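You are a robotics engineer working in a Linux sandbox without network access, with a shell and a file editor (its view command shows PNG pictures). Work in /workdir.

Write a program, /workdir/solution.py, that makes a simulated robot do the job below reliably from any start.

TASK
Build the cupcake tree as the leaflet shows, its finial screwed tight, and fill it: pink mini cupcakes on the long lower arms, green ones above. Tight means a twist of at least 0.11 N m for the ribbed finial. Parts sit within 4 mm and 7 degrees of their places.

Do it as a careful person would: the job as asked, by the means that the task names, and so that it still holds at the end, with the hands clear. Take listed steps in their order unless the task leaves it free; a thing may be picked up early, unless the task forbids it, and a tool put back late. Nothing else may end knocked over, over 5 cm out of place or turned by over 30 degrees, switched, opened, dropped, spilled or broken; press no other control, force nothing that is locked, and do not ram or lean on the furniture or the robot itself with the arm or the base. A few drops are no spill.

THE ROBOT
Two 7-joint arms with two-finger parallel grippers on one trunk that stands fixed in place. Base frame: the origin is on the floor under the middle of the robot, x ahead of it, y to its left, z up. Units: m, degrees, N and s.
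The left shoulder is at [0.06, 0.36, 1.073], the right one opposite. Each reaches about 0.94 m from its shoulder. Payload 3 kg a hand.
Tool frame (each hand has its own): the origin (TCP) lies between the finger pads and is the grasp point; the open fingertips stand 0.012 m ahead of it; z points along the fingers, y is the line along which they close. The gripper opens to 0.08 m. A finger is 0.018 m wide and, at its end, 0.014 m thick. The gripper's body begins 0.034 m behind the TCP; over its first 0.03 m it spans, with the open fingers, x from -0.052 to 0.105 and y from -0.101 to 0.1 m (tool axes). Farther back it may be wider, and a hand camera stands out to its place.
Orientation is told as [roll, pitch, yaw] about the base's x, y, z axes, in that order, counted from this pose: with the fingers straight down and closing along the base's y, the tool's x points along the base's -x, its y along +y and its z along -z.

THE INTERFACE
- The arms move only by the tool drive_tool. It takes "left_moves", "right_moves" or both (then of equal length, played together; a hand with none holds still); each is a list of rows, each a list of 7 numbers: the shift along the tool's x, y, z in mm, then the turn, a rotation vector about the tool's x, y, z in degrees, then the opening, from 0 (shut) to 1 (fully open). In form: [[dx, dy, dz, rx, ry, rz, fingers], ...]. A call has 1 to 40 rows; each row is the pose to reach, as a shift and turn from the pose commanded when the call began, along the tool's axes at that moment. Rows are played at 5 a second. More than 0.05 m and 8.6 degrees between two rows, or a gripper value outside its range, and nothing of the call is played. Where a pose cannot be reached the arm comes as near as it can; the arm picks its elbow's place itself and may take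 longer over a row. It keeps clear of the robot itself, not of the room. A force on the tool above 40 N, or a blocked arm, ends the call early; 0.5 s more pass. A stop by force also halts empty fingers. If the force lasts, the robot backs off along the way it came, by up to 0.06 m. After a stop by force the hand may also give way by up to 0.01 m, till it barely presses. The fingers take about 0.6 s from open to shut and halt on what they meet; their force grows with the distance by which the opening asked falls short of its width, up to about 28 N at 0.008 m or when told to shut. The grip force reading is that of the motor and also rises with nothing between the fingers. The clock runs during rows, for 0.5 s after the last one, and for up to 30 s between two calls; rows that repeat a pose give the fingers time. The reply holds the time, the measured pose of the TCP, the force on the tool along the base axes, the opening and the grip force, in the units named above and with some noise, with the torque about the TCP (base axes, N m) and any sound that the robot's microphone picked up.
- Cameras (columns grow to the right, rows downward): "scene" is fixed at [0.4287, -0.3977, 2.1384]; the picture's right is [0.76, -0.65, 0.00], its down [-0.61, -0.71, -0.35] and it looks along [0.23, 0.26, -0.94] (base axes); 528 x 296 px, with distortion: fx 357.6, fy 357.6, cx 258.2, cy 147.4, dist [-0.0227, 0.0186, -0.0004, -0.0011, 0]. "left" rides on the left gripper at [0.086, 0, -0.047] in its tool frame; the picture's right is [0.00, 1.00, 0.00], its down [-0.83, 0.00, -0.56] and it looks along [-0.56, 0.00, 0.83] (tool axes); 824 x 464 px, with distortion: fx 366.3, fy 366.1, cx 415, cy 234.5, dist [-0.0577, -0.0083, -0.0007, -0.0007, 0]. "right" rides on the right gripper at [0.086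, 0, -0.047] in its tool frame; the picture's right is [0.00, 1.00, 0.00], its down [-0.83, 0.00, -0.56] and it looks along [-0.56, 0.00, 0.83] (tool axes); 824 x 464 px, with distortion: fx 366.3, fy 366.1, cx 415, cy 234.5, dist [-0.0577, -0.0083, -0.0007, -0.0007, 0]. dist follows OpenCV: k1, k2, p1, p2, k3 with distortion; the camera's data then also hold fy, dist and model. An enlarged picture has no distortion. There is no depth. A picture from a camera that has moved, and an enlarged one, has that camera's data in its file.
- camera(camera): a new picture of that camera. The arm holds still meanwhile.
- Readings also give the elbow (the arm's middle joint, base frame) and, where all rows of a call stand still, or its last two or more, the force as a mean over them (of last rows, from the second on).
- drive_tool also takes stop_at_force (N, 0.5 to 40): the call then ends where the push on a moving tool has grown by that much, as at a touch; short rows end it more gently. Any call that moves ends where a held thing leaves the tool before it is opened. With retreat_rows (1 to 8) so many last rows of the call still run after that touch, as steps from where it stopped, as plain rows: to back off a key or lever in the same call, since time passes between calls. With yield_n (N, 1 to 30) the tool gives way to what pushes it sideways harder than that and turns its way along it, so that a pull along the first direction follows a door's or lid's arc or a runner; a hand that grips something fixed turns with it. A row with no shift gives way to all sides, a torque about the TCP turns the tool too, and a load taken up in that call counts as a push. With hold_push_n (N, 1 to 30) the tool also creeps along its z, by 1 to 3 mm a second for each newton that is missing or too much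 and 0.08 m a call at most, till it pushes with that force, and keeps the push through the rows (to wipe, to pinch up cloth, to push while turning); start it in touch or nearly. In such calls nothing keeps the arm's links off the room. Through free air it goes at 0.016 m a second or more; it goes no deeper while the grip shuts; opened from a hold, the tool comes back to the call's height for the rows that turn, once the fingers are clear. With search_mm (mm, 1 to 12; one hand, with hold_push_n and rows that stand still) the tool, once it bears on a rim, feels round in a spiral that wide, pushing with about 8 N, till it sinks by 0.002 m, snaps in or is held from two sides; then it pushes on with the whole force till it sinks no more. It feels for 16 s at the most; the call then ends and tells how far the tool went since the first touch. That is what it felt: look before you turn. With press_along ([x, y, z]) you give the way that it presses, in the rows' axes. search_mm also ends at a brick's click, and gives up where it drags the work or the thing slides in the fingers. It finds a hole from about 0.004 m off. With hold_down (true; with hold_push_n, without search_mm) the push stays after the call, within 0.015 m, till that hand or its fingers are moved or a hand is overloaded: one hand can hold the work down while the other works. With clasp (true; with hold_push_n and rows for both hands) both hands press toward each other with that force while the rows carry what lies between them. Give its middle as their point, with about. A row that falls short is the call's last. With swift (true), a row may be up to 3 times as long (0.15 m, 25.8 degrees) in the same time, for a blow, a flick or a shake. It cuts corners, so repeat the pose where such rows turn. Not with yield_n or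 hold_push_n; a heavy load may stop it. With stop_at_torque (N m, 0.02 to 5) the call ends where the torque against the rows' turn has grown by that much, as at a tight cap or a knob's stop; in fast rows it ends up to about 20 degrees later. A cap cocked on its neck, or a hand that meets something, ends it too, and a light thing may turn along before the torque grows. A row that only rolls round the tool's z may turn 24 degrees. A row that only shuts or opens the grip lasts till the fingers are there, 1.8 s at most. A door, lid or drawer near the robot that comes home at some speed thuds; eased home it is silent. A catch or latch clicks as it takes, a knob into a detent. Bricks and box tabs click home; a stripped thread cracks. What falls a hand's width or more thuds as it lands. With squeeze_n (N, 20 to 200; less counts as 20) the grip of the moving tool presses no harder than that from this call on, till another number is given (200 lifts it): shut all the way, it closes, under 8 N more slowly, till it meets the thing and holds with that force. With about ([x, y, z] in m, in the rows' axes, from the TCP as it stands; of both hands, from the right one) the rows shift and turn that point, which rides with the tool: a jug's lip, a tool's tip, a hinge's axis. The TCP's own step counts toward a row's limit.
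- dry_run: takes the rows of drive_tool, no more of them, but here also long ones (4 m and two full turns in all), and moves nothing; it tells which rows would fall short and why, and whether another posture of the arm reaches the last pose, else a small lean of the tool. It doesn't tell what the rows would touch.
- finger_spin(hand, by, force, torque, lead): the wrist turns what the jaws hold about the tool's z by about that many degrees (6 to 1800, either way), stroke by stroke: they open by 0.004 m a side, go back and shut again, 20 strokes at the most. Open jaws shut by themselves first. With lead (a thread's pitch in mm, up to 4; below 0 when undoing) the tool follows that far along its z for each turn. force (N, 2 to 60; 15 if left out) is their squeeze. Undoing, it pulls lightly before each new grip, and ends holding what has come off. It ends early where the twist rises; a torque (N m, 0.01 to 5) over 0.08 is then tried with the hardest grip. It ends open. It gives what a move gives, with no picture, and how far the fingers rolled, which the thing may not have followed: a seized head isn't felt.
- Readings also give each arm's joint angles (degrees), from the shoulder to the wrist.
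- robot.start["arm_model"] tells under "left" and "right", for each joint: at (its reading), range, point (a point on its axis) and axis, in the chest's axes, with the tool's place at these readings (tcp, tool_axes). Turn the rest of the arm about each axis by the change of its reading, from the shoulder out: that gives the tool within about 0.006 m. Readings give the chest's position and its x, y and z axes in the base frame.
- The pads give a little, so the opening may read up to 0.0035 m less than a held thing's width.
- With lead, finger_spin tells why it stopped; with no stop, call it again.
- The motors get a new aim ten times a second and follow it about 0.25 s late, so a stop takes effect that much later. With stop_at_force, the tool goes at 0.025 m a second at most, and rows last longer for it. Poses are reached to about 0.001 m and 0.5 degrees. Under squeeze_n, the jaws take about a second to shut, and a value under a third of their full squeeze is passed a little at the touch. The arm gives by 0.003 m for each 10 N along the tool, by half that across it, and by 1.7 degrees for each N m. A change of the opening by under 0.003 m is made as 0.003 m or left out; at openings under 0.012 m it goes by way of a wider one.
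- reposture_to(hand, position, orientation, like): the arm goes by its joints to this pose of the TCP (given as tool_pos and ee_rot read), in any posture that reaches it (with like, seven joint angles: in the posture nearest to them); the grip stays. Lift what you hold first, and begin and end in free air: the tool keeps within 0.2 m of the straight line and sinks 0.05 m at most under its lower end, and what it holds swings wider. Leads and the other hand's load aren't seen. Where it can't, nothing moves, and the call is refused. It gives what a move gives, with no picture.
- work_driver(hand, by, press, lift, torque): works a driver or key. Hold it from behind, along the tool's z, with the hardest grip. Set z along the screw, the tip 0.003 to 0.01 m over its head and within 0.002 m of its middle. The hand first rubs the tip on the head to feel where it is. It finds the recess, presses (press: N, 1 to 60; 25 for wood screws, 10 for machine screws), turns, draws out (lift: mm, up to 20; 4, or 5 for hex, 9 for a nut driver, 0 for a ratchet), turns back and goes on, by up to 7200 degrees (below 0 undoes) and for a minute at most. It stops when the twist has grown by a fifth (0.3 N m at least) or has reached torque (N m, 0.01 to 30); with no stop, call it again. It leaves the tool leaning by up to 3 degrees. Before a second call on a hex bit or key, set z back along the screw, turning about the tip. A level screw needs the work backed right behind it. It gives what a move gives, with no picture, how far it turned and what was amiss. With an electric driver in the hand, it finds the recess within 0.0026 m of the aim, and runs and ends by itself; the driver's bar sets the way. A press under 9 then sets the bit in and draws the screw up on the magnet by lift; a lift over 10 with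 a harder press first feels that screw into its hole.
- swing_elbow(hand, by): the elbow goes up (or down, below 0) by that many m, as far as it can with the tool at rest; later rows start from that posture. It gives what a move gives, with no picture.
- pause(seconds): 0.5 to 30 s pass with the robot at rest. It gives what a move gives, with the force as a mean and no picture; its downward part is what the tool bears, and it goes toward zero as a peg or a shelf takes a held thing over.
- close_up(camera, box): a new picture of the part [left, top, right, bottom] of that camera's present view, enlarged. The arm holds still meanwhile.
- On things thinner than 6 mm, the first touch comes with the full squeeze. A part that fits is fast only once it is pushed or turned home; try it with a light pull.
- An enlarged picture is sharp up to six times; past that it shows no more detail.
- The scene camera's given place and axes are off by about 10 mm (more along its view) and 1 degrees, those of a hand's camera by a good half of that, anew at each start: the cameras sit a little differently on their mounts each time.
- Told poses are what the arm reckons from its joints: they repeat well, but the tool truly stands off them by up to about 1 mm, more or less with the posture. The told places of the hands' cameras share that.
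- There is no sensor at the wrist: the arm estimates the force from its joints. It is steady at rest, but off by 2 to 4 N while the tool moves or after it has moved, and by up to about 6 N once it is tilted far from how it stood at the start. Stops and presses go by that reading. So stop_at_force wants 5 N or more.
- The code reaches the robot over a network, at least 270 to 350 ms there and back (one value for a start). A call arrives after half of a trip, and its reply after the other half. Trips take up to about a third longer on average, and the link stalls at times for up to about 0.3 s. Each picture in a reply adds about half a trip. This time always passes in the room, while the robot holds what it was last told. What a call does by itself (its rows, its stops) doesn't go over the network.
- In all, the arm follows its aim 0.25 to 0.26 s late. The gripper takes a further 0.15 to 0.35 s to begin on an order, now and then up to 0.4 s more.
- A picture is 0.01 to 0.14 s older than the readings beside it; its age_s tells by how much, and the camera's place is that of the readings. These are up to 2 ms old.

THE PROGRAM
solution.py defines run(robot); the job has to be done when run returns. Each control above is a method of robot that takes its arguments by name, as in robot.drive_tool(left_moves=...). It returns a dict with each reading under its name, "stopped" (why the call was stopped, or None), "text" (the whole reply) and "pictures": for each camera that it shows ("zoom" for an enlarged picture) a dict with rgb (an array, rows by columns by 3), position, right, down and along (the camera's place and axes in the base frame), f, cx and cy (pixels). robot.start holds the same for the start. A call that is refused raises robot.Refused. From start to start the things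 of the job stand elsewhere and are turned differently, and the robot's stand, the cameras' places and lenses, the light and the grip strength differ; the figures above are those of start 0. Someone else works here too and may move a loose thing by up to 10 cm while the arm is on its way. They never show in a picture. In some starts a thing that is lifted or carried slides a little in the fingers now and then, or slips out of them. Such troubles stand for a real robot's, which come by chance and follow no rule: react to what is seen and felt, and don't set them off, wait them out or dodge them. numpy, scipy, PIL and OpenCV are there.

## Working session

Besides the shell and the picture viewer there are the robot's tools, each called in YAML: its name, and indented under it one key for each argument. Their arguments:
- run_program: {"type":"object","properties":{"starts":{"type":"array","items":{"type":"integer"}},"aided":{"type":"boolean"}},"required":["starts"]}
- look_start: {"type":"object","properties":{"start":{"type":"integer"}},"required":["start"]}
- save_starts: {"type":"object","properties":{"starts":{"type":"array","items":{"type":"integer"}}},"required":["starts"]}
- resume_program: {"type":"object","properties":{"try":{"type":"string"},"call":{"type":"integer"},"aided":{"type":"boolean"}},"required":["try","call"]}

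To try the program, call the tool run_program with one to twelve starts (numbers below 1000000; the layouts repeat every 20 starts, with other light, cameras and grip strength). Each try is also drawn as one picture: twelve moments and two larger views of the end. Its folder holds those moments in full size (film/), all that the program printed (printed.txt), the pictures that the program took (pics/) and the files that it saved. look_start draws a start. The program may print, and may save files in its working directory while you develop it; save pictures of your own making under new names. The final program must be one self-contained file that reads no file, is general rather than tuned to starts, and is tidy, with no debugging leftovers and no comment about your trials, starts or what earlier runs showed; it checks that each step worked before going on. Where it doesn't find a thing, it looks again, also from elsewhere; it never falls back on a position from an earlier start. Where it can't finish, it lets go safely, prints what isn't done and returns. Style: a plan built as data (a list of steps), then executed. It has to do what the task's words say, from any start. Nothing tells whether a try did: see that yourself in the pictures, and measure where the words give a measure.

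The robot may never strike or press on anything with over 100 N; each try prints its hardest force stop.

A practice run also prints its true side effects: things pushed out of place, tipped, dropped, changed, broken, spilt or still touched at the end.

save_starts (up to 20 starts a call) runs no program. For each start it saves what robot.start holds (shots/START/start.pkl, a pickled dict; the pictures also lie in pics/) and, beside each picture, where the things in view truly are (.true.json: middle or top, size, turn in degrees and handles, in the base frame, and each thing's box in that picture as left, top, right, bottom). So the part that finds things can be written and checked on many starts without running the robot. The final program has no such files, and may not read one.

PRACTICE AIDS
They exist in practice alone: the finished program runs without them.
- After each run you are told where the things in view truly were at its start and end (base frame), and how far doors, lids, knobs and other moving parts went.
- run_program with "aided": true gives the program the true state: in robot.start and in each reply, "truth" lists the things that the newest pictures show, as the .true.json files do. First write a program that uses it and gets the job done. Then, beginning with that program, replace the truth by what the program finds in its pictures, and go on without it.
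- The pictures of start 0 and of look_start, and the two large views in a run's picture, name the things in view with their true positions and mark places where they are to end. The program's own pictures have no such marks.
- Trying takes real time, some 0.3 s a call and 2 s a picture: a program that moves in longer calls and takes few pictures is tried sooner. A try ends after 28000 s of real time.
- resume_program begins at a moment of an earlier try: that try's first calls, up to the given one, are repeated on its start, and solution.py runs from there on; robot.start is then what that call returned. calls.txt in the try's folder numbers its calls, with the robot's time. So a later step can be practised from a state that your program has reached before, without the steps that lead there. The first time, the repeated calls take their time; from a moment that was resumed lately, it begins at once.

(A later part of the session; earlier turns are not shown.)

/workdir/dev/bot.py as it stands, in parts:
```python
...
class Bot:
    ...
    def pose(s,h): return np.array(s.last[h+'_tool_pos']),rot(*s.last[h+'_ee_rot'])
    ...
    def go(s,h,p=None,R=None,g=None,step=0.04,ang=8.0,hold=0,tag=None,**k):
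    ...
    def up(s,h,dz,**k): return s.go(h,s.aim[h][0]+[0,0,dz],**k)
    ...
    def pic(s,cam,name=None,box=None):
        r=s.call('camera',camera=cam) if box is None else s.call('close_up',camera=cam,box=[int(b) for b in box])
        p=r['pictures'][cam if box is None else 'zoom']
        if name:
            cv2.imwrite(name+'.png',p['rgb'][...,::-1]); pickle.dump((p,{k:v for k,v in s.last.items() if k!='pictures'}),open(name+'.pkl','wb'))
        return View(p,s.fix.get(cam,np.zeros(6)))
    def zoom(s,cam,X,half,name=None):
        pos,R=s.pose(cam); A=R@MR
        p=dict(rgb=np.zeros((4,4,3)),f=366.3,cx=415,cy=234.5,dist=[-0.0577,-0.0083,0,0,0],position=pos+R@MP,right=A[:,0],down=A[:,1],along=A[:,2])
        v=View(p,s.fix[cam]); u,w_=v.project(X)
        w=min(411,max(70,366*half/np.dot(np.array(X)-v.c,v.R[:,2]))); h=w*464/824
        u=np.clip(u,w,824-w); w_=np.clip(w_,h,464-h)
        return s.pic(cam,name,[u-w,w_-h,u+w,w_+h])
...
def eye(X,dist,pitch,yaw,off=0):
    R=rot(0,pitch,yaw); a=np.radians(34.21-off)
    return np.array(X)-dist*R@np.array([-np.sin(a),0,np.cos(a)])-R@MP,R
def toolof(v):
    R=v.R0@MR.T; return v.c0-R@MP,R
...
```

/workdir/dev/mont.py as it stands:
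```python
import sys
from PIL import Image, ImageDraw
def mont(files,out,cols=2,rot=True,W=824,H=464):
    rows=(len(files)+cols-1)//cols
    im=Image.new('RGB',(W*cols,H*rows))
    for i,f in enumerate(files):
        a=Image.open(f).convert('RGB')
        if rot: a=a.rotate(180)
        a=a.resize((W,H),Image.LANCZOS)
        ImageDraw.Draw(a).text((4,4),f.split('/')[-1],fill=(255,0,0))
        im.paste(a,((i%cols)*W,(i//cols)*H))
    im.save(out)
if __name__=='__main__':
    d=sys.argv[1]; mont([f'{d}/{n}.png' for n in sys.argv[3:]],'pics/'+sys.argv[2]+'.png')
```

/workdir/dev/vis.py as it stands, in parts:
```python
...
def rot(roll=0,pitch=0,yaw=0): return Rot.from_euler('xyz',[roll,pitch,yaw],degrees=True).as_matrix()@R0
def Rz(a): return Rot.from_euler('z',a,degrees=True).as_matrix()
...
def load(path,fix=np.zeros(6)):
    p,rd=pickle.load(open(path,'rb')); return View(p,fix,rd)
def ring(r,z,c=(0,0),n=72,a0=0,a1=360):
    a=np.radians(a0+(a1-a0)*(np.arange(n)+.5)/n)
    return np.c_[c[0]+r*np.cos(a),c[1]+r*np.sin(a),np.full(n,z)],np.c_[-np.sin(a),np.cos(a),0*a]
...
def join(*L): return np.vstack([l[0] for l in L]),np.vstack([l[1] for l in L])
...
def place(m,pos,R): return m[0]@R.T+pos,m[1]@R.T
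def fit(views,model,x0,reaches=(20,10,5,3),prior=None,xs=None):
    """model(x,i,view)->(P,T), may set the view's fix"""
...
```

```bash
cd /workdir; cat > solution.py <<'E'
import sys; sys.path.insert(0,'/workdir/dev')
from bot import *
cup=join(ring(.0236,0,n=96),ring(.02153,0,n=96),ring(.01753,-.0091,n=96))
def inhand(b,h,x0):
    v=b.pic(h); p,R=toolof(v); F=R@np.diag([1,-1,-1.])
    def m(x,i,v): return place(cup,p+F@x[:3],F@Rot.from_rotvec([x[3],x[4],0]).as_matrix())
    x,r=fit([v],m,x0,(12,6,3)); print('   inhand',x[:3]*1000,np.degrees(x[3:]),(abs(r)<.5).sum()); return x,p
def run(robot):
    b=Bot(robot); b.n=58; h='left'; b.open[h]=0
    C=np.array([0.75244,-0.07317,0.8758]); phi=80.3; F=Rz(phi)
    P=C+F@[0.021,0,0]
    b.go('right',[0.55,-0.25,1.08],rot(0,0,0))
    x=np.array([.0458,-.0012,.0106,0,0])
    T=P+F@[0.090-0.0458,0,0.0443-0.0106]
    R=rot(0,0,phi-180)
    b.go(h,T+F@[0.03,0,0.05],R); b.go(h,T+[0,0,0.003],hold=2,tag='hover')
    b.go('right',*eye(P,0.28,-22,20)); b.zoom('right',P,0.04,'hov1')
    b.go('right',*eye(P,0.28,-10,-15)); b.zoom('right',P,0.04,'hov2')
    b.go('right',*eye(P,0.28,-22,20))
    for dx,dy in[(0,0),(0,1),(0,-1),(1,0),(-1,0),(0,2),(0,-2),(2,0),(-2,0),(1,1),(-1,-1),(1,-1),(-1,1)]:
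        Q=T+F@[dx/1000,dy/1000,0]
        b.go(h,Q+[0,0,0.003],R,hold=2)
        x,p=inhand(b,h,x); print(dx,dy,'hover',F.T@(p-T)*1000)
        r=b.go(h,Q-[0,0,0.008],R,step=0.002,stop_at_force=6)
        print('   end',F.T@(b.pose(h)[0]-T)*1000,F.T@r['left_force'],r['stopped'])
        b.zoom('right',P,0.04,f'in_{dx}_{dy}')
        b.go(h,Q+[0,0,0.006],R)
E
```

```text
(no output)
```

resume_program:
  try: "009_start1"
  call: 58
  aided: true

```text
start 1: the program ran to its end; ended at 195 s after 73 calls; force stops 0; side effects: long arm is still touched; picture: runs/010_start1/film.png
truly, at the start (base frame, m): cupcake tree foot middle [0.795, -0.05, 0.77], turned -60.0 degrees; six-sided post middle [0.855, -0.21, 0.858], turned -90.0 degrees; arm hub middle [0.655, -0.19, 0.79], turned -90.0 degrees; long cup arm middle [0.71, 0.322, 0.778], turned 0.0 degrees; pink mini cupcake middle [0.655, -0.272, 0.774], turned -90.0 degrees; long cup arm middle [0.71, 0.214, 0.778], turned 0.0 degrees; pink mini cupcake middle [0.655, -0.347, 0.774], turned -90.0 degrees; long cup arm middle [0.71, 0.106, 0.778], turned 0.0 degrees; pink mini cupcake middle [0.655, -0.422, 0.774], turned -90.0 degrees; arm hub middle [0.743, -0.19, 0.79], turned -90.0 degrees; short cup arm middle [0.69, 0.268, 0.778], turned 0.0 degrees; green mini cupcake middle [0.73, -0.272, 0.774], turned -90.0 degrees; short cup arm middle [0.69, 0.16, 0.778], turned 0.0 degrees; green mini cupcake middle [0.73, -0.347, 0.774], turned -90.0 degrees; short cup arm middle [0.69, 0.052, 0.778], turned 0.0 degrees; green mini cupcake middle [0.73, -0.422, 0.774], turned -90.0 degrees
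truly, at the end (base frame, m): cupcake tree foot middle [0.753, -0.072, 0.77], turned -39.0 degrees; six-sided post middle [0.753, -0.073, 0.866], turned -99.0 degrees; arm hub middle [0.753, -0.073, 0.836], turned -38.0 degrees; long cup arm middle [0.764, 0.001, 0.904], turned 80.0 degrees; pink mini cupcake middle [0.655, -0.272, 0.774], turned -90.0 degrees; long cup arm middle [0.71, 0.214, 0.778], turned 0.0 degrees; pink mini cupcake middle [0.655, -0.347, 0.774], turned -90.0 degrees; long cup arm middle [0.71, 0.106, 0.778], turned 0.0 degrees; pink mini cupcake middle [0.655, -0.422, 0.774], turned -90.0 degrees; arm hub middle [0.743, -0.19, 0.79], turned -90.0 degrees; short cup arm middle [0.69, 0.267, 0.778], turned -2.0 degrees; green mini cupcake middle [0.73, -0.272, 0.774], turned -90.0 degrees; short cup arm middle [0.69, 0.16, 0.778], turned 0.0 degrees; green mini cupcake middle [0.73, -0.347, 0.774], turned -90.0 degrees; short cup arm middle [0.69, 0.052, 0.778], turned 0.0 degrees; ribbed finial middle [0.8, -0.31, 0.768], turned -90.0 degrees
59
0 -2 hover [-0.74 -1.12  2.8 ]
99 None [0.7651, -0.0085, 0.9071] (array([-0.3 ,  0.74,  5.6 ]), array([ 0.1 , -0.02, -0.1 ])) F [-1.1, -1.2, 0.6] M [0.06, -0.25, -0.08] w 0.0072 37.2 J [ 25.  62.   7.  46.  -6.  73. -70.] stops so far: 1, the hardest at 40 N | stopped in row 5 (left hand): the force on the tool changed by as much as was asked; the commanded pose now lies on the row's line, as far along as the tool got
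   end [ 0.68 -1.58 -2.4 ] [-1.37  0.88  0.6 ] stopped in row 5 (left hand): the force on the tool changed by as much as was asked; the commanded pose now lies on the row's line, as far along as the tool got
   inhand [45.78 -1.2  10.55] [-0.   -0.19] 261
2 0 hover [0.43 0.58 3.53]
   end [ 1.17 -0.28 -7.9 ] [-1.71  0.52  0.5 ] None
   inhand [45.78 -1.19 10.54] [-0.01 -0.2 ] 258
-2 0 hover [-3.25  0.77  3.83]
109 None [0.7634, -0.0117, 0.91] (array([ 0.31, -0.83,  8.5 ]), array([-0.31, -0.05, -0.2 ])) F [-1.2, -1.7, -0.9] M [0.2, -0.22, 0.11] w 0.0072 37.5 J [ 24.  61.   7.  47.  -6.  72. -70.] stops so far: 1, the hardest at 40 N | stopped in row 5 (left hand): the force on the tool changed by as much as was asked; the commanded pose now lies on the row's line, as far along as the tool got
   end [-2.76 -0.45  0.5 ] [-1.88  0.9  -0.9 ] stopped in row 5 (left hand): the force on the tool changed by as much as was asked; the commanded pose now lies on the row's line, as far along as the tool got
   inhand [45.82 -1.26 10.45] [ 0.13 -0.04] 255
1 1 hover [0.79 1.88 2.9 ]
   end [ 1.41  1.28 -7.8 ] [-4.51  0.24  0.9 ] None
   inhand [45.82 -1.23 10.45] [ 0.13 -0.05] 260
-1 -1 hover [-1.17 -0.31  2.99]
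119 None [0.7644, -0.0097, 0.9068] (array([0.16, 0.36, 5.3 ]), array([ 0.49, -0.08,  0.3 ])) F [-1.7, -1.6, -0.5] M [0.09, -0.35, -0.03] w 0.0072 37.2 J [ 25.  62.   7.  46.  -7.  73. -70.] stops so far: 1, the hardest at 40 N | stopped in row 6 (left hand): the force on the tool changed by as much as was asked; the commanded pose now lies on the row's line, as far along as the tool got
   end [-0.62 -1.09 -2.7 ] [-1.86  1.41 -0.5 ] stopped in row 6 (left hand): the force on the tool changed by as much as was asked; the commanded pose now lies on the row's line, as far along as the tool got
   inhand [45.82 -1.24 10.44] [ 0.13 -0.05] 261
1 -1 hover [0.39 0.33 3.9 ]
   end [ 1.07 -0.3  -7.7 ] [-3.1  -0.83 -1.1 ] None
   inhand [45.83 -1.22 10.44] [ 0.11 -0.04] 258
-1 1 hover [-1.34  1.44  3.83]
   end [-1.47  1.5  -7.6 ] [-1.81  0.5  -0.4 ] None
```

```bash
cd /workdir; grep -v "^[0-9]* None" runs/010_start1/printed.txt | cut -c1-130; python3 dev/mont.py runs/010_start1 m1 hov1 hov2 in_0_0 in_0_-2 in_-2_0 in_1_1
```

```text
61 hover [0.7633, -0.0085, 0.9119] (array([-0.13,  0.4 , -0.6 ]), array([ 0.3 , -0.05, -0.  ])) F [-0.6, -1.0, 0.6] M [0.07, -0.1,
   inhand [45.78 -1.19 10.57] [-0.01 -0.2 ] 263
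0 0 hover [-0.48  0.95  2.69]
   end [ 0.49  0.11 -8.3 ] [-2.93  1.12  0.7 ] None
   inhand [45.78 -1.19 10.57] [ 0.   -0.21] 262
0 1 hover [-0.47  1.46  2.8 ]
   end [ 0.49  1.33 -8.4 ] [-2.73 -0.67  1.4 ] None
   inhand [45.78 -1.18 10.57] [-0.   -0.21] 263
0 -1 hover [-0.52 -0.08  2.61]
   end [ 0.33 -0.73 -8.1 ] [-2.57  0.17  0.7 ] None
   inhand [45.78 -1.19 10.56] [-0.  -0.2] 262
1 0 hover [0.66 0.84 3.38]
   end [ 1.2   0.13 -8.3 ] [-2.76  0.14 -0.2 ] None
   inhand [45.78 -1.19 10.56] [-0.01 -0.2 ] 262
-1 0 hover [-1.74  1.13  2.8 ]
   end [-0.19  0.5  -8.7 ] [-2.64  1.17  1.  ] None
   inhand [45.78 -1.19 10.56] [-0.  -0.2] 260
0 2 hover [-0.55  2.57  3.18]
   end [ 0.5   1.84 -8.2 ] [-2.84 -1.2   1.2 ] None
   inhand [45.78 -1.18 10.55] [-0.01 -0.2 ] 259
0 -2 hover [-0.74 -1.12  2.8 ]
   end [ 0.68 -1.58 -2.4 ] [-1.37  0.88  0.6 ] stopped in row 5 (left hand): the force on the tool changed by as much as was asked
   inhand [45.78 -1.2  10.55] [-0.   -0.19] 261
2 0 hover [0.43 0.58 3.53]
   end [ 1.17 -0.28 -7.9 ] [-1.71  0.52  0.5 ] None
   inhand [45.78 -1.19 10.54] [-0.01 -0.2 ] 258
-2 0 hover [-3.25  0.77  3.83]
   end [-2.76 -0.45  0.5 ] [-1.88  0.9  -0.9 ] stopped in row 5 (left hand): the force on the tool changed by as much as was asked
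   inhand [45.82 -1.26 10.45] [ 0.13 -0.04] 255
1 1 hover [0.79 1.88 2.9 ]
   end [ 1.41  1.28 -7.8 ] [-4.51  0.24  0.9 ] None
   inhand [45.82 -1.23 10.45] [ 0.13 -0.05] 260
-1 -1 hover [-1.17 -0.31  2.99]
   end [-0.62 -1.09 -2.7 ] [-1.86  1.41 -0.5 ] stopped in row 6 (left hand): the force on the tool changed by as much as was asked
   inhand [45.82 -1.24 10.44] [ 0.13 -0.05] 261
1 -1 hover [0.39 0.33 3.9 ]
   end [ 1.07 -0.3  -7.7 ] [-3.1  -0.83 -1.1 ] None
   inhand [45.83 -1.22 10.44] [ 0.11 -0.04] 258
-1 1 hover [-1.34  1.44  3.83]
   end [-1.47  1.5  -7.6 ] [-1.81  0.5  -0.4 ] None
```

View /workdir/pics/m1.png

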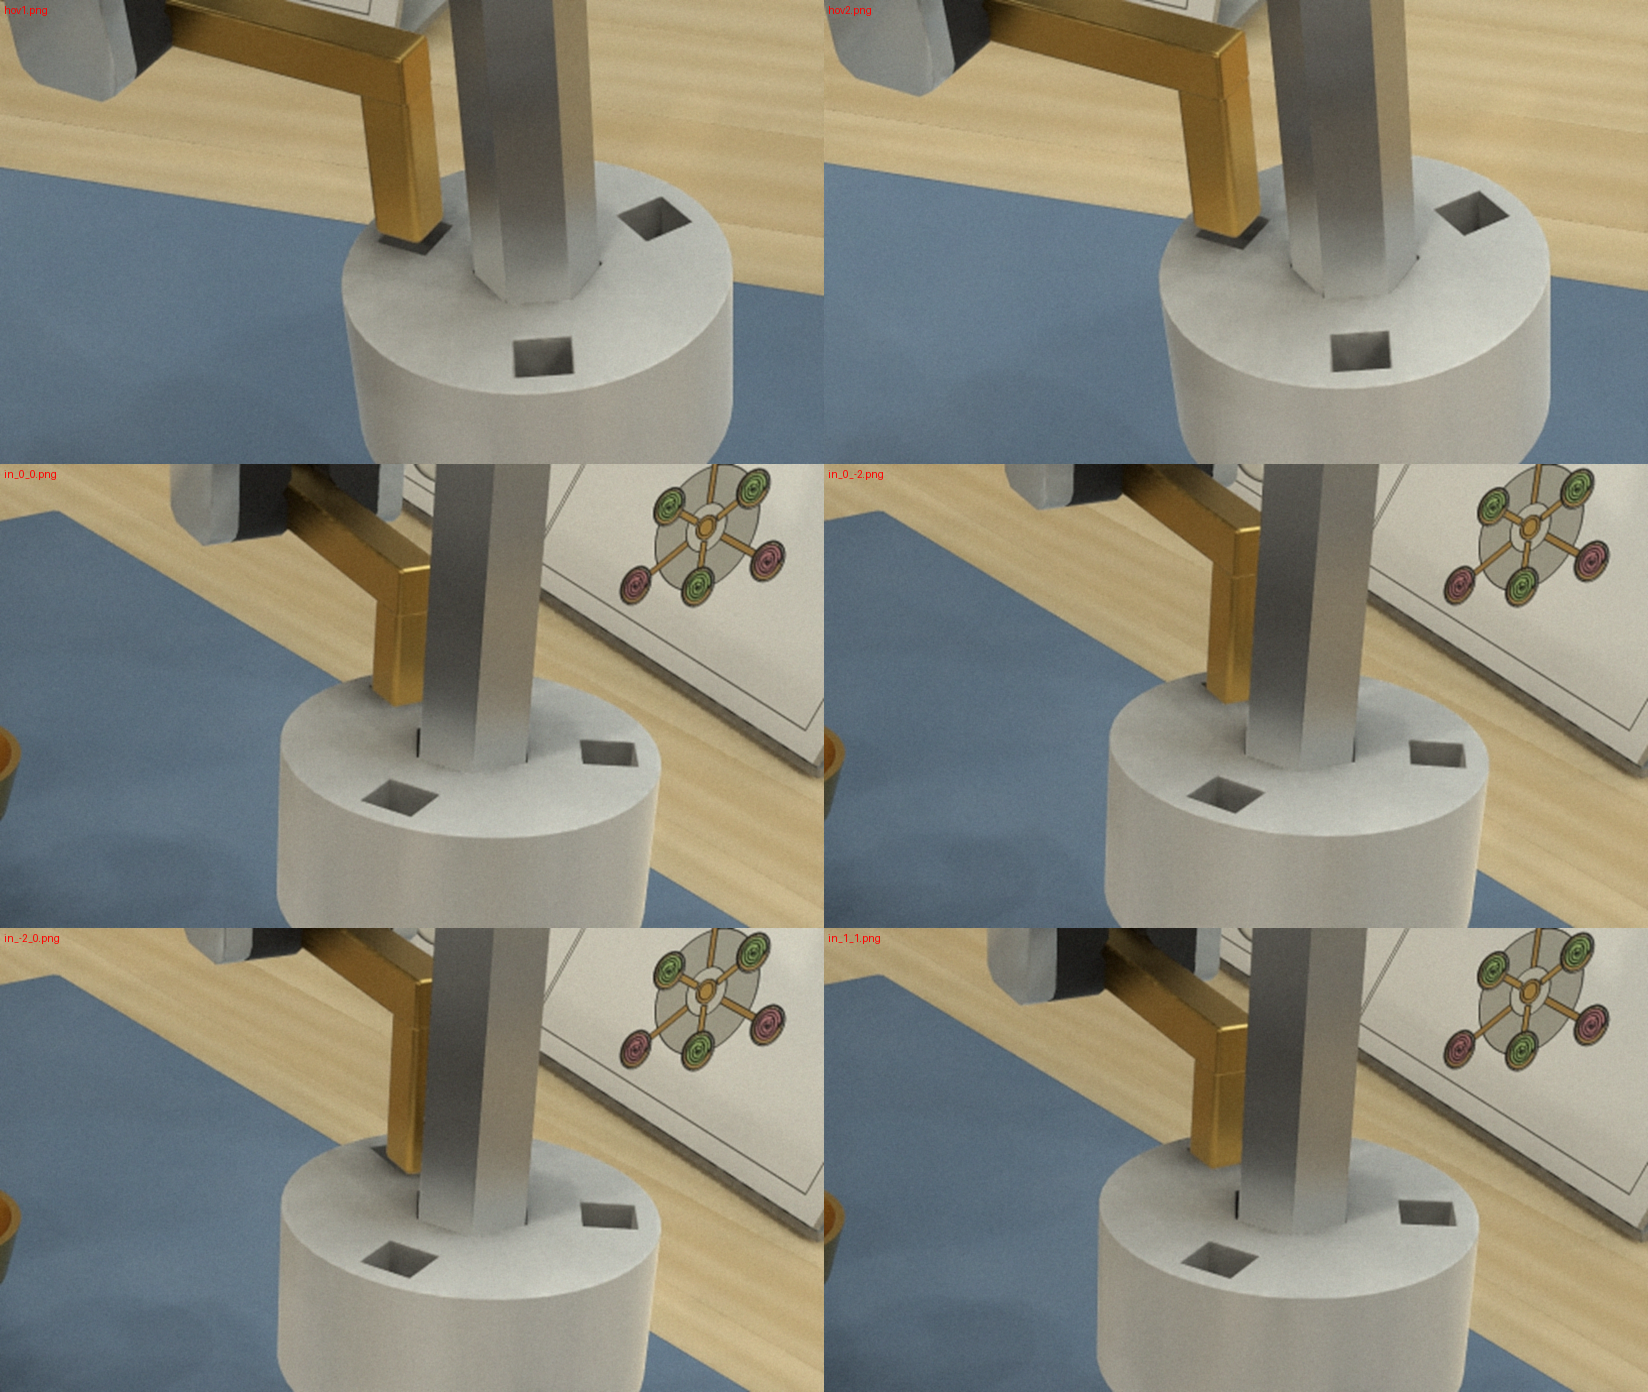

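```bash
cd /workdir; cat > solution.py <<'E'
import sys; sys.path.insert(0,'/workdir/dev')
from bot import *
def run(robot):
    b=Bot(robot); h='right'
    b.go('left',[0.55,0.15,1.1],rot(0,0,0),g=0.25)
    b.go(h,*eye([0.55,0.15,1.22],0.4,-65,90),g=0.7); b.pic(h,'hand1')
    b.go('left',R=rot(0,0,-90)); b.pic(h,'hand2')
    b.go('left',R=rot(0,0,-180)); b.pic(h,'hand3')
    b.go('left',R=rot(0,0,-90)); b.go('left',[0.6,0.25,1.0],rot(0,0,0))
    b.go(h,[0.6,-0.35,0.95],rot(0,0,0))
    for (x,y),w in zip([(.655,-.347),(.655,-.422),(.73,-.347),(.73,-.422)],[45,44,42.5,40]):
        b.go(h,[x,y,0.84],g=0.7); b.go(h,[x,y,0.773],step=0.02,hold=1,tag='at cake'); b.pic(h,f'cpre{w}')
        b.go(h,g=w/80,hold=3,tag=f'grip {w}'); b.up(h,0.05,step=0.01,tag='lift'); b.pic(h,f'cheld{w}')
        b.up(h,-0.049,step=0.01,tag='down'); b.go(h,g=0.7,hold=2); b.up(h,0.07)
    h='left'
    b.go(h,[0.669,0.268,0.84],rot(0,0,0),g=0.22); b.go(h,[0.669,0.268,0.7935],step=0.01,hold=1,tag='at short'); b.pic(h,'spre')
    b.go(h,g=0,hold=3,tag='grip'); b.up(h,0.04,step=0.008,tag='lift'); b.pic(h,'sheld'); b.zoom(h,b.pose(h)[0]+[-0.015,0,-0.02],0.04,'sheldz')
    b.up(h,0.12)
    X=b.pose(h)[0]
    b.go('right',*eye(X,0.28,-55,90)); b.zoom('right',X,0.06,'sside')
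E
```

```text
(no output)
```

run_program:
  starts: [1]
  aided: true

```text
start 1: the program ran to its end; ended at 95 s after 56 calls; force stops 0; side effects: short arm is still touched; picture: runs/011_start1/film.png
truly, at the start (base frame, m): cupcake tree foot middle [0.795, -0.05, 0.77], turned -60.0 degrees; six-sided post middle [0.855, -0.21, 0.858], turned -90.0 degrees; arm hub middle [0.655, -0.19, 0.79], turned -90.0 degrees; long cup arm middle [0.71, 0.322, 0.778], turned 0.0 degrees; pink mini cupcake middle [0.655, -0.272, 0.774], turned -90.0 degrees; long cup arm middle [0.71, 0.214, 0.778], turned 0.0 degrees; pink mini cupcake middle [0.655, -0.347, 0.774], turned -90.0 degrees; long cup arm middle [0.71, 0.106, 0.778], turned 0.0 degrees; pink mini cupcake middle [0.655, -0.422, 0.774], turned -90.0 degrees; arm hub middle [0.743, -0.19, 0.79], turned -90.0 degrees; short cup arm middle [0.69, 0.268, 0.778], turned 0.0 degrees; green mini cupcake middle [0.73, -0.272, 0.774], turned -90.0 degrees; short cup arm middle [0.69, 0.16, 0.778], turned 0.0 degrees; green mini cupcake middle [0.73, -0.347, 0.774], turned -90.0 degrees; short cup arm middle [0.69, 0.052, 0.778], turned 0.0 degrees; green mini cupcake middle [0.73, -0.422, 0.774], turned -90.0 degrees
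truly, at the end (base frame, m): cupcake tree foot middle [0.795, -0.05, 0.77], turned -60.0 degrees; six-sided post middle [0.855, -0.21, 0.858], turned -90.0 degrees; long cup arm middle [0.71, 0.322, 0.778], turned 0.0 degrees; pink mini cupcake middle [0.655, -0.272, 0.774], turned -90.0 degrees; long cup arm middle [0.71, 0.214, 0.778], turned 0.0 degrees; pink mini cupcake middle [0.655, -0.346, 0.774], turned -91.0 degrees; long cup arm middle [0.71, 0.106, 0.778], turned 0.0 degrees; pink mini cupcake middle [0.655, -0.422, 0.774], turned -90.0 degrees; short cup arm middle [0.69, 0.268, 0.938], turned 0.0 degrees; short cup arm middle [0.69, 0.16, 0.778], turned 0.0 degrees; green mini cupcake middle [0.73, -0.347, 0.774], turned -90.0 degrees; short cup arm middle [0.69, 0.052, 0.778], turned 0.0 degrees; green mini cupcake middle [0.73, -0.422, 0.774], turned -90.0 degrees; ribbed finial middle [0.8, -0.31, 0.768], turned -90.0 degrees; cupcake tree board middle [0.755, -0.05, 0.76], turned -90.0 degrees
 -0.1,  0.1])) F [-0.5, -1.6, -1.0] M [0.12, 0.03, -0.18] w 0.0441 0.7 J [ 10.  31. -16. 116.  15.  34. -16.] 
26 down [0.6552, -0.4221, 0.7735] (array([ 0.2, -0.1, -0.5]), array([0., 0., 0.])) F [-1.5, -1.0, -0.1] M [0.07, -0.12, -0.05] w 0.0441 0.3 J [  8.  38. -14. 114.  17.  30. -17.] 
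30 at cake [0.7297, -0.3473, 0.7734] (array([-0.3, -0.3,  0.4]), array([ 0. , -0.1,  0. ])) F [-0.8, -1.0, 0.7] M [0.09, -0.02, -0.02] w 0.0562 0.1 J [ 12.  46. -12.  97.  14.  38.  -8.] 
32 grip 42.5 [0.7298, -0.3471, 0.7731] (array([-0.2, -0.1,  0.1]), array([ 0. , -0.1,  0.1])) F [-0.9, -1.6, 0.1] M [0.12, -0.01, 0.02] w 0.0423 0.5 J [ 12.  46. -12.  97.  14.  38.  -8.] stopped in row 3 (right hand): the held thing left the tool; the commanded pose is now the measured one
33 lift [0.7297, -0.3469, 0.8231] (array([-0.1,  0.2,  0. ]), array([0., 0., 0.])) F [0.3, -0.9, -1.9] M [0.1, 0.09, -0.18] w 0.0423 1.3 J [ 13.  41. -13.  99.  13.  42.  -7.] 
35 down [0.7298, -0.3476, 0.7739] (array([ 0. , -0.5, -0.2]), array([0., 0., 0.])) F [-0.8, 0.5, 0.2] M [-0.01, 0.02, -0.17] w 0.0423 0.9 J [ 12.  46. -12.  97.  14.  38.  -7.] 
39 at cake [0.7302, -0.4217, 0.773] (array([0.2, 0.3, 0. ]), array([-0. ,  0. , -0.1])) F [-0.2, -1.5, 0.5] M [0.19, 0.07, -0.11] w 0.0563 0.0 J [  5.  47. -12.  96.  14.  38. -14.] 
41 grip 40 [0.7301, -0.4217, 0.7731] (array([0.1, 0.3, 0.1]), array([-0. ,  0. , -0.1])) F [-0.3, -1.2, 0.4] M [0.18, 0.08, -0.09] w 0.0387 2.5 J [  5.  47. -12.  96.  14.  38. -14.] stopped in row 4 (right hand): the held thing left the tool; the commanded pose is now the measured one
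42 lift [0.73, -0.4217, 0.8229] (array([-0.1,  0. , -0.2]), array([0., 0., 0.])) F [-0.9, -2.6, -2.4] M [0.28, 0.08, -0.25] w 0.0389 2.8 J [  6.  41. -13.  98.  12.  42. -13.] 
44 down [0.7301, -0.4216, 0.7738] (array([ 0. ,  0.1, -0.3]), array([0., 0., 0.])) F [-0.7, -2.1, -1.4] M [0.31, 0.11, -0.05] w 0.0389 2.8 J [  5.  47. -11.  96.  13.  38. -13.] 
48 at short [0.6687, 0.2686, 0.7934] (array([-0.3,  0.6, -0.1]), array([0.3, 0.2, 0.1])) F [0.7, -2.6, -1.8] M [0.18, -0.07, -0.01] w 0.0169 0.0 J [ 10.  36.  -2. 112.   1.  33.   8.] 
50 grip [0.6687, 0.2682, 0.7936] (array([-0.3,  0.2,  0.1]), array([0.2, 0.2, 0.1])) F [0.3, -4.5, -1.7] M [0.2, -0.07, 0.03] w 0.0072 37.0 J [ 10.  36.  -2. 112.   1.  33.   8.] 
51 lift [0.6681, 0.2694, 0.8328] (array([-0.9,  1.4, -0.7]), array([0.3, 0.2, 0.1])) F [-2.4, -1.4, -1.2] M [0.08, -0.41, -0.13] w 0.0072 36.8 J [ 10.  31.  -2. 113.   1.  37.   8.]
```

```bash
cd /workdir; cut -c1-150 runs/011_start1/printed.txt | head -12; python3 dev/mont.py runs/011_start1 m1 hand1 hand2 cpre45 cheld45 cheld44 cheld42.5 cheld40 sheld;  python3 dev/mont.py runs/011_start1 m2 spre sheldz sside hand3
```

```text
12 at cake [0.6552, -0.3468, 0.7722] (array([ 0.2,  0.2, -0.8]), array([ 0. , -0.1,  0.1])) F [0.0, -0.5, -0.8] M [0.17, 0.13, -0.15] w 0.056 0.0 J [ 
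14 grip 45 [0.6552, -0.3468, 0.7724] (array([ 0.2,  0.2, -0.6]), array([ 0. , -0.1,  0.1])) F [-0.5, -1.3, -0.6] M [0.29, 0.12, -0.11] w 0.045 0.0 J [
15 lift [0.6548, -0.3464, 0.8227] (array([-0.2,  0.6, -0.3]), array([ 0. , -0.1,  0.1])) F [-1.1, -0.9, -2.4] M [0.07, 0.01, -0.05] w 0.045 0.0 J [ 16
17 down [0.6551, -0.3461, 0.7738] (array([ 0.1,  0.9, -0.2]), array([0. , 0. , 0.1])) F [-0.7, -1.3, -0.9] M [0.17, -0.04, -0.04] w 0.045 0.0 J [ 15. 
21 at cake [0.6549, -0.4214, 0.773] (array([-0.1,  0.6,  0. ]), array([ 0. , -0.1,  0. ])) F [-0.4, -2.0, -0.4] M [0.24, 0.09, -0.03] w 0.056 0.1 J [ 
23 grip 44 [0.655, -0.4214, 0.7733] (array([0. , 0.6, 0.3]), array([ 0. , -0.1,  0.1])) F [-0.2, -1.5, 0.4] M [0.2, 0.06, -0.05] w 0.0441 0.5 J [  9. 
24 lift [0.6549, -0.4218, 0.8228] (array([-0.1,  0.2, -0.2]), array([ 0. , -0.1,  0.1])) F [-0.5, -1.6, -1.0] M [0.12, 0.03, -0.18] w 0.0441 0.7 J [ 1
26 down [0.6552, -0.4221, 0.7735] (array([ 0.2, -0.1, -0.5]), array([0., 0., 0.])) F [-1.5, -1.0, -0.1] M [0.07, -0.12, -0.05] w 0.0441 0.3 J [  8.  3
30 at cake [0.7297, -0.3473, 0.7734] (array([-0.3, -0.3,  0.4]), array([ 0. , -0.1,  0. ])) F [-0.8, -1.0, 0.7] M [0.09, -0.02, -0.02] w 0.0562 0.1 J 
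32 grip 42.5 [0.7298, -0.3471, 0.7731] (array([-0.2, -0.1,  0.1]), array([ 0. , -0.1,  0.1])) F [-0.9, -1.6, 0.1] M [0.12, -0.01, 0.02] w 0.0423 0.5 J
33 lift [0.7297, -0.3469, 0.8231] (array([-0.1,  0.2,  0. ]), array([0., 0., 0.])) F [0.3, -0.9, -1.9] M [0.1, 0.09, -0.18] w 0.0423 1.3 J [ 13.  41. 
35 down [0.7298, -0.3476, 0.7739] (array([ 0. , -0.5, -0.2]), array([0., 0., 0.])) F [-0.8, 0.5, 0.2] M [-0.01, 0.02, -0.17] w 0.0423 0.9 J [ 12.  46.
```

View /workdir/pics/m1.png

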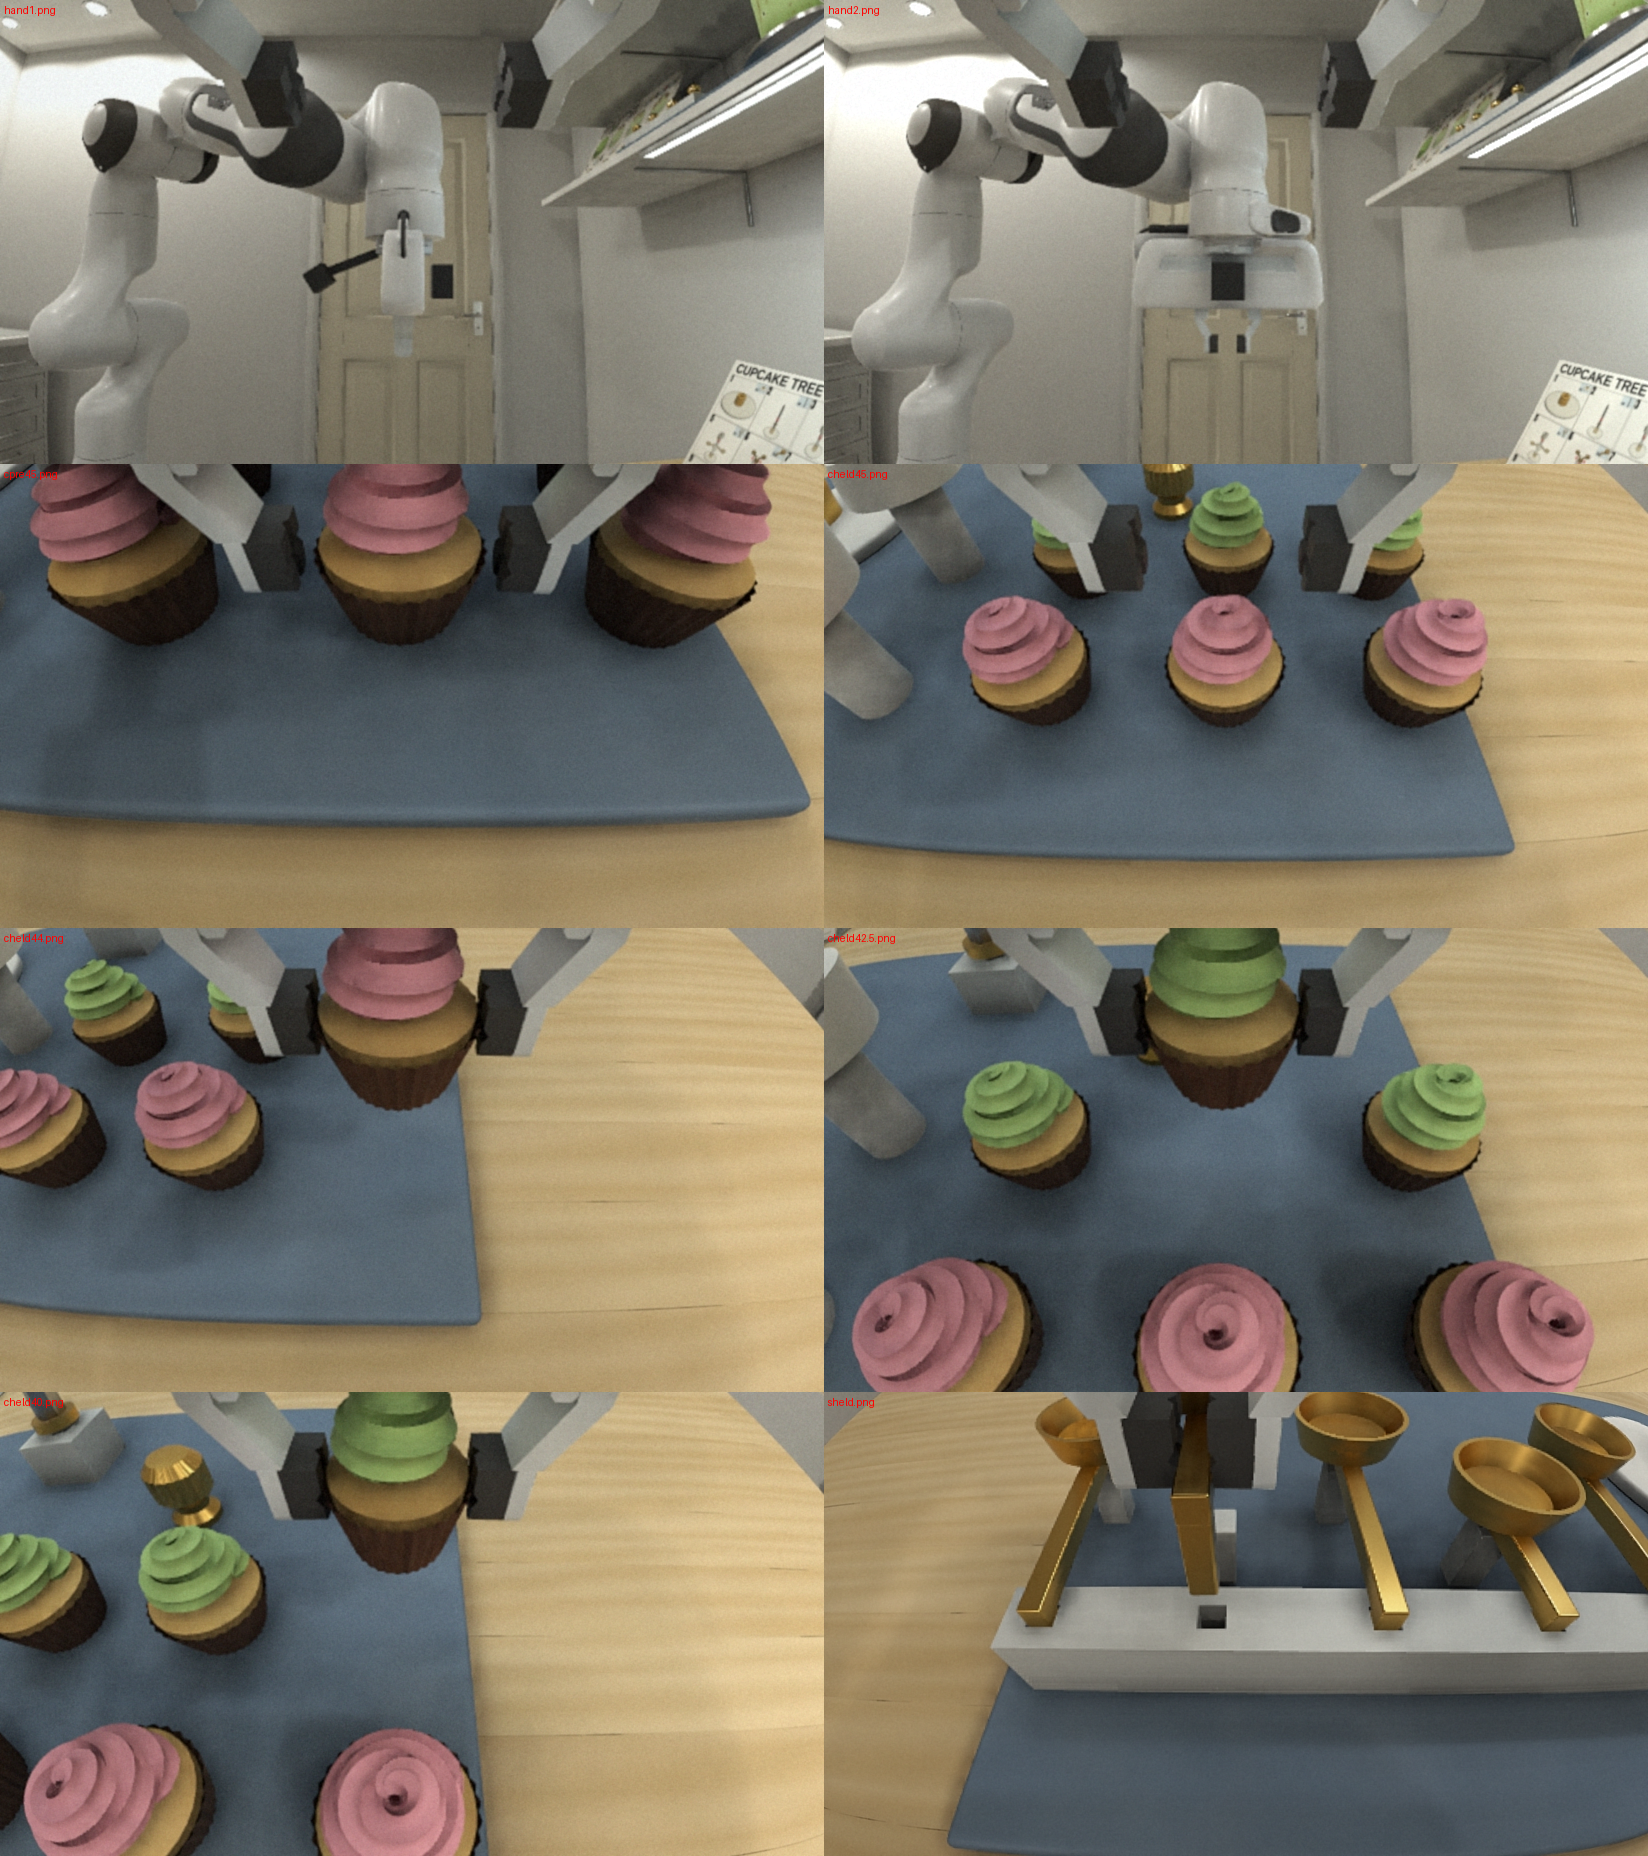

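View /workdir/pics/m2.png

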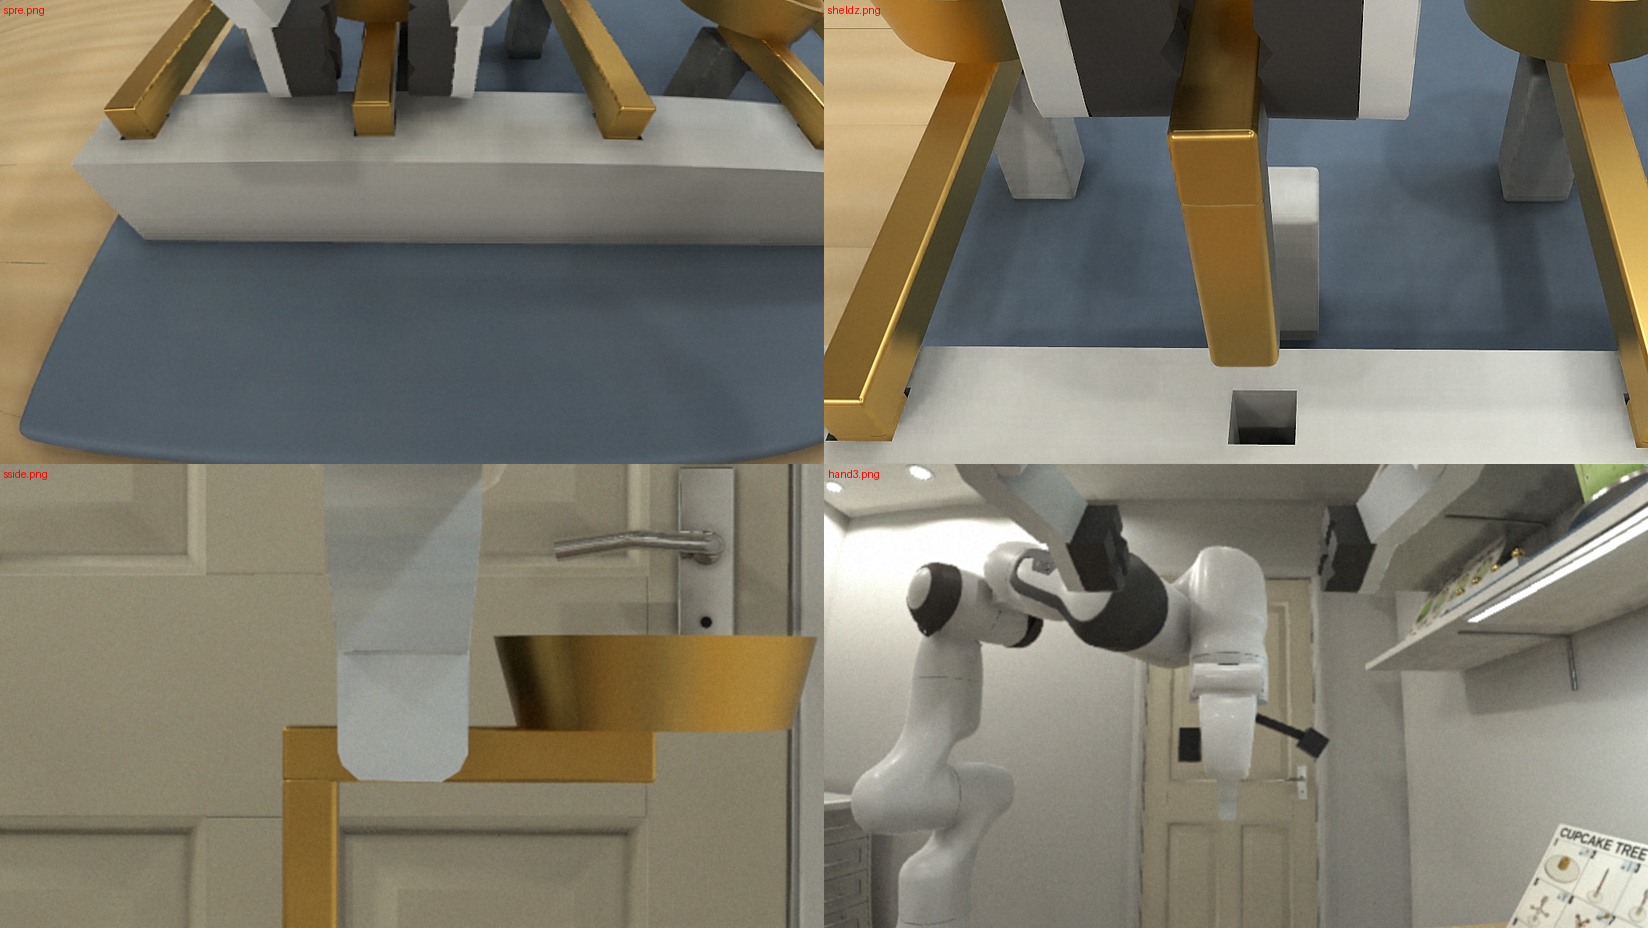

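```bash
cd /workdir; python3 - <<'E'
import pickle,numpy as np,json
for i in range(0,20,3):
    s=pickle.load(open(f'shots/{i}/start.pkl','rb'))
    print(i,s['chest position'],s['left_tool_pos'],s['right_tool_pos'],s['left_joint angles'],s['right_joint angles'])
print([k for k in s]); 
m=s['arm_model']; print(m.keys()); print(json.dumps(m['left'],default=lambda a:np.round(a,4).tolist()))
print(json.dumps(m['right'],default=lambda a:np.round(a,4).tolist()))
print({k:(v if k!='rgb' else v.shape) for k,v in s['pictures']['right'].items()})
E
```

```text
0 [-0.0001, -0.0001, 1.073] [0.5771, 0.1096, 1.0459] [0.4769, -0.2504, 1.0978] [20.6, 5.9, 5.4, 114.9, -0.6, 59.2, 26.4] [6.6, -21.5, 7.4, 137.1, 3.0, 64.4, 12.2]
3 [-0.0, 0.0001, 1.0731] [0.406, 0.0609, 1.0952] [0.4844, -0.2976, 1.0415] [32.2, -16.8, 8.1, 133.0, 2.6, 63.6, 38.8] [3.6, -18.5, 4.6, 143.0, 1.7, 55.4, 7.0]
6 [-0.0, -0.0001, 1.0731] [0.5738, 0.1982, 1.0127] [0.6124, -0.3043, 1.0741] [12.0, 2.2, 5.5, 124.9, -0.2, 52.9, 17.6] [5.2, 1.2, 0.6, 116.6, -0.1, 62.2, 5.8]
9 [-0.0, -0.0, 1.073] [0.5468, 0.1061, 1.1028] [0.4399, -0.3106, 1.0093] [21.4, -1.1, 6.0, 115.1, 0.2, 65.9, 27.4] [3.0, -24.3, 4.4, 153.5, 2.4, 50.8, 5.7]
12 [0.0001, 0.0, 1.0729] [0.5907, 0.1537, 1.1155] [0.5627, -0.327, 1.04] [14.0, 2.1, 7.3, 109.3, -0.3, 68.6, 21.4] [0.4, -5.5, 3.3, 129.8, 0.4, 55.6, 3.5]
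15 [0.0001, 0.0002, 1.0728] [0.5367, 0.1222, 1.0713] [0.4948, -0.2973, 1.026] [21.1, -2.5, 5.3, 121.5, 0.3, 61.0, 26.2] [3.6, -15.4, 4.6, 142.6, 1.5, 52.8, 7.1]
18 [-0.0002, -0.0001, 1.073] [0.5893, 0.1142, 1.0738] [0.4689, -0.2919, 1.0157] [20.3, 6.1, 4.8, 110.5, -0.5, 63.5, 25.2] [5.0, -19.0, 4.5, 147.7, 1.9, 51.2, 8.1]
['stopped', 'text', 'time_s', 'left_tool_pos', 'left_ee_rot', 'left_force', 'left_moment', 'left_gripper_width', 'left_gripper_force', 'left_joint angles', 'left_elbow', 'right_tool_pos', 'right_ee_rot', 'right_force', 'right_moment', 'right_gripper_width', 'right_gripper_force', 'right_joint angles', 'right_elbow', 'chest position', 'chest axes', 'pictures', 'arm_model']
dict_keys(['left', 'right'])
{"at": [20.28, 6.07, 4.78, 110.51, -0.54, 63.51, 25.2], "range": [[-164.0, 164.0], [-99.0, 99.0], [-164.0, 164.0], [6.0, 174.0], [-164.0, 164.0], [-33.0, 179.0], [-209.0, 119.0]], "point": [[0.06, 0.36, 0.0], [0.06, 0.36, 0.0], [0.0913, 0.3484, 0.3142], [0.1656, 0.3136, 0.3055], [0.5099, 0.1519, 0.2077], [0.5099, 0.1519, 0.2077], [0.5894, 0.1144, 0.1006]], "axis": [[0.0, 0.0, -1.0], [0.3466, 0.938, 0.0], [-0.0991, 0.0366, -0.9944], [0.4231, 0.906, -0.0088], [-0.8088, 0.382, 0.447], [0.427, 0.9043, -0.0003], [0.0011, -0.0002, 1.0]], "slides": [false, false, false, false, false, false, false], "tcp": [0.5892, 0.1144, 0.0006], "tool_axes": [[-1.0, 0.0013, 0.0011], [0.0013, 1.0, 0.0002], [-0.0011, 0.0002, -1.0]]}
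{"at": [4.96, -19.02, 4.49, 147.69, 1.85, 51.24, 8.06], "range": [[-164.0, 164.0], [-99.0, 99.0], [-164.0, 164.0], [6.0, 174.0], [-164.0, 164.0], [-33.0, 179.0], [-209.0, 119.0]], "point": [[0.06, -0.36, 0.0], [0.06, -0.36, 0.0], [-0.0426, -0.3689, 0.2987], [0.0343, -0.3557, 0.3256], [0.3817, -0.304, 0.1498], [0.3817, -0.304, 0.1498], [0.4689, -0.2917, 0.0428]], "axis": [[0.0, 0.0, 1.0], [-0.0864, 0.9963, 0.0], [-0.3247, -0.0282, 0.9454], [-0.1599, 0.9868, -0.0255], [0.7727, 0.109, -0.6253], [-0.14, 0.9902, -0.0003], [0.0009, -0.0002, -1.0]], "slides": [false, false, false, false, false, false, false], "tcp": [0.469, -0.2917, -0.0572], "tool_axes": [[-1.0, 0.0002, -0.0009], [0.0002, 1.0, -0.0002], [0.0009, -0.0002, -1.0]]}
{'position': array([ 0.3833, -0.2916,  1.0634]), 'right': array([0.002 , 1.    , 0.0024]), 'down': array([ 0.8265, -0.003 ,  0.5628]), 'along': array([ 5.628e-01,  8.000e-04, -8.265e-01]), 'f': 366.3, 'cx': 415.0, 'cy': 234.5, 'fy': 366.1, 'dist': array([-0.0577, -0.0083, -0.0007, -0.0007,  0.    ]), 'model': 'radial', 'age_s': 0.046, 'rgb': (464, 824, 3)}
```

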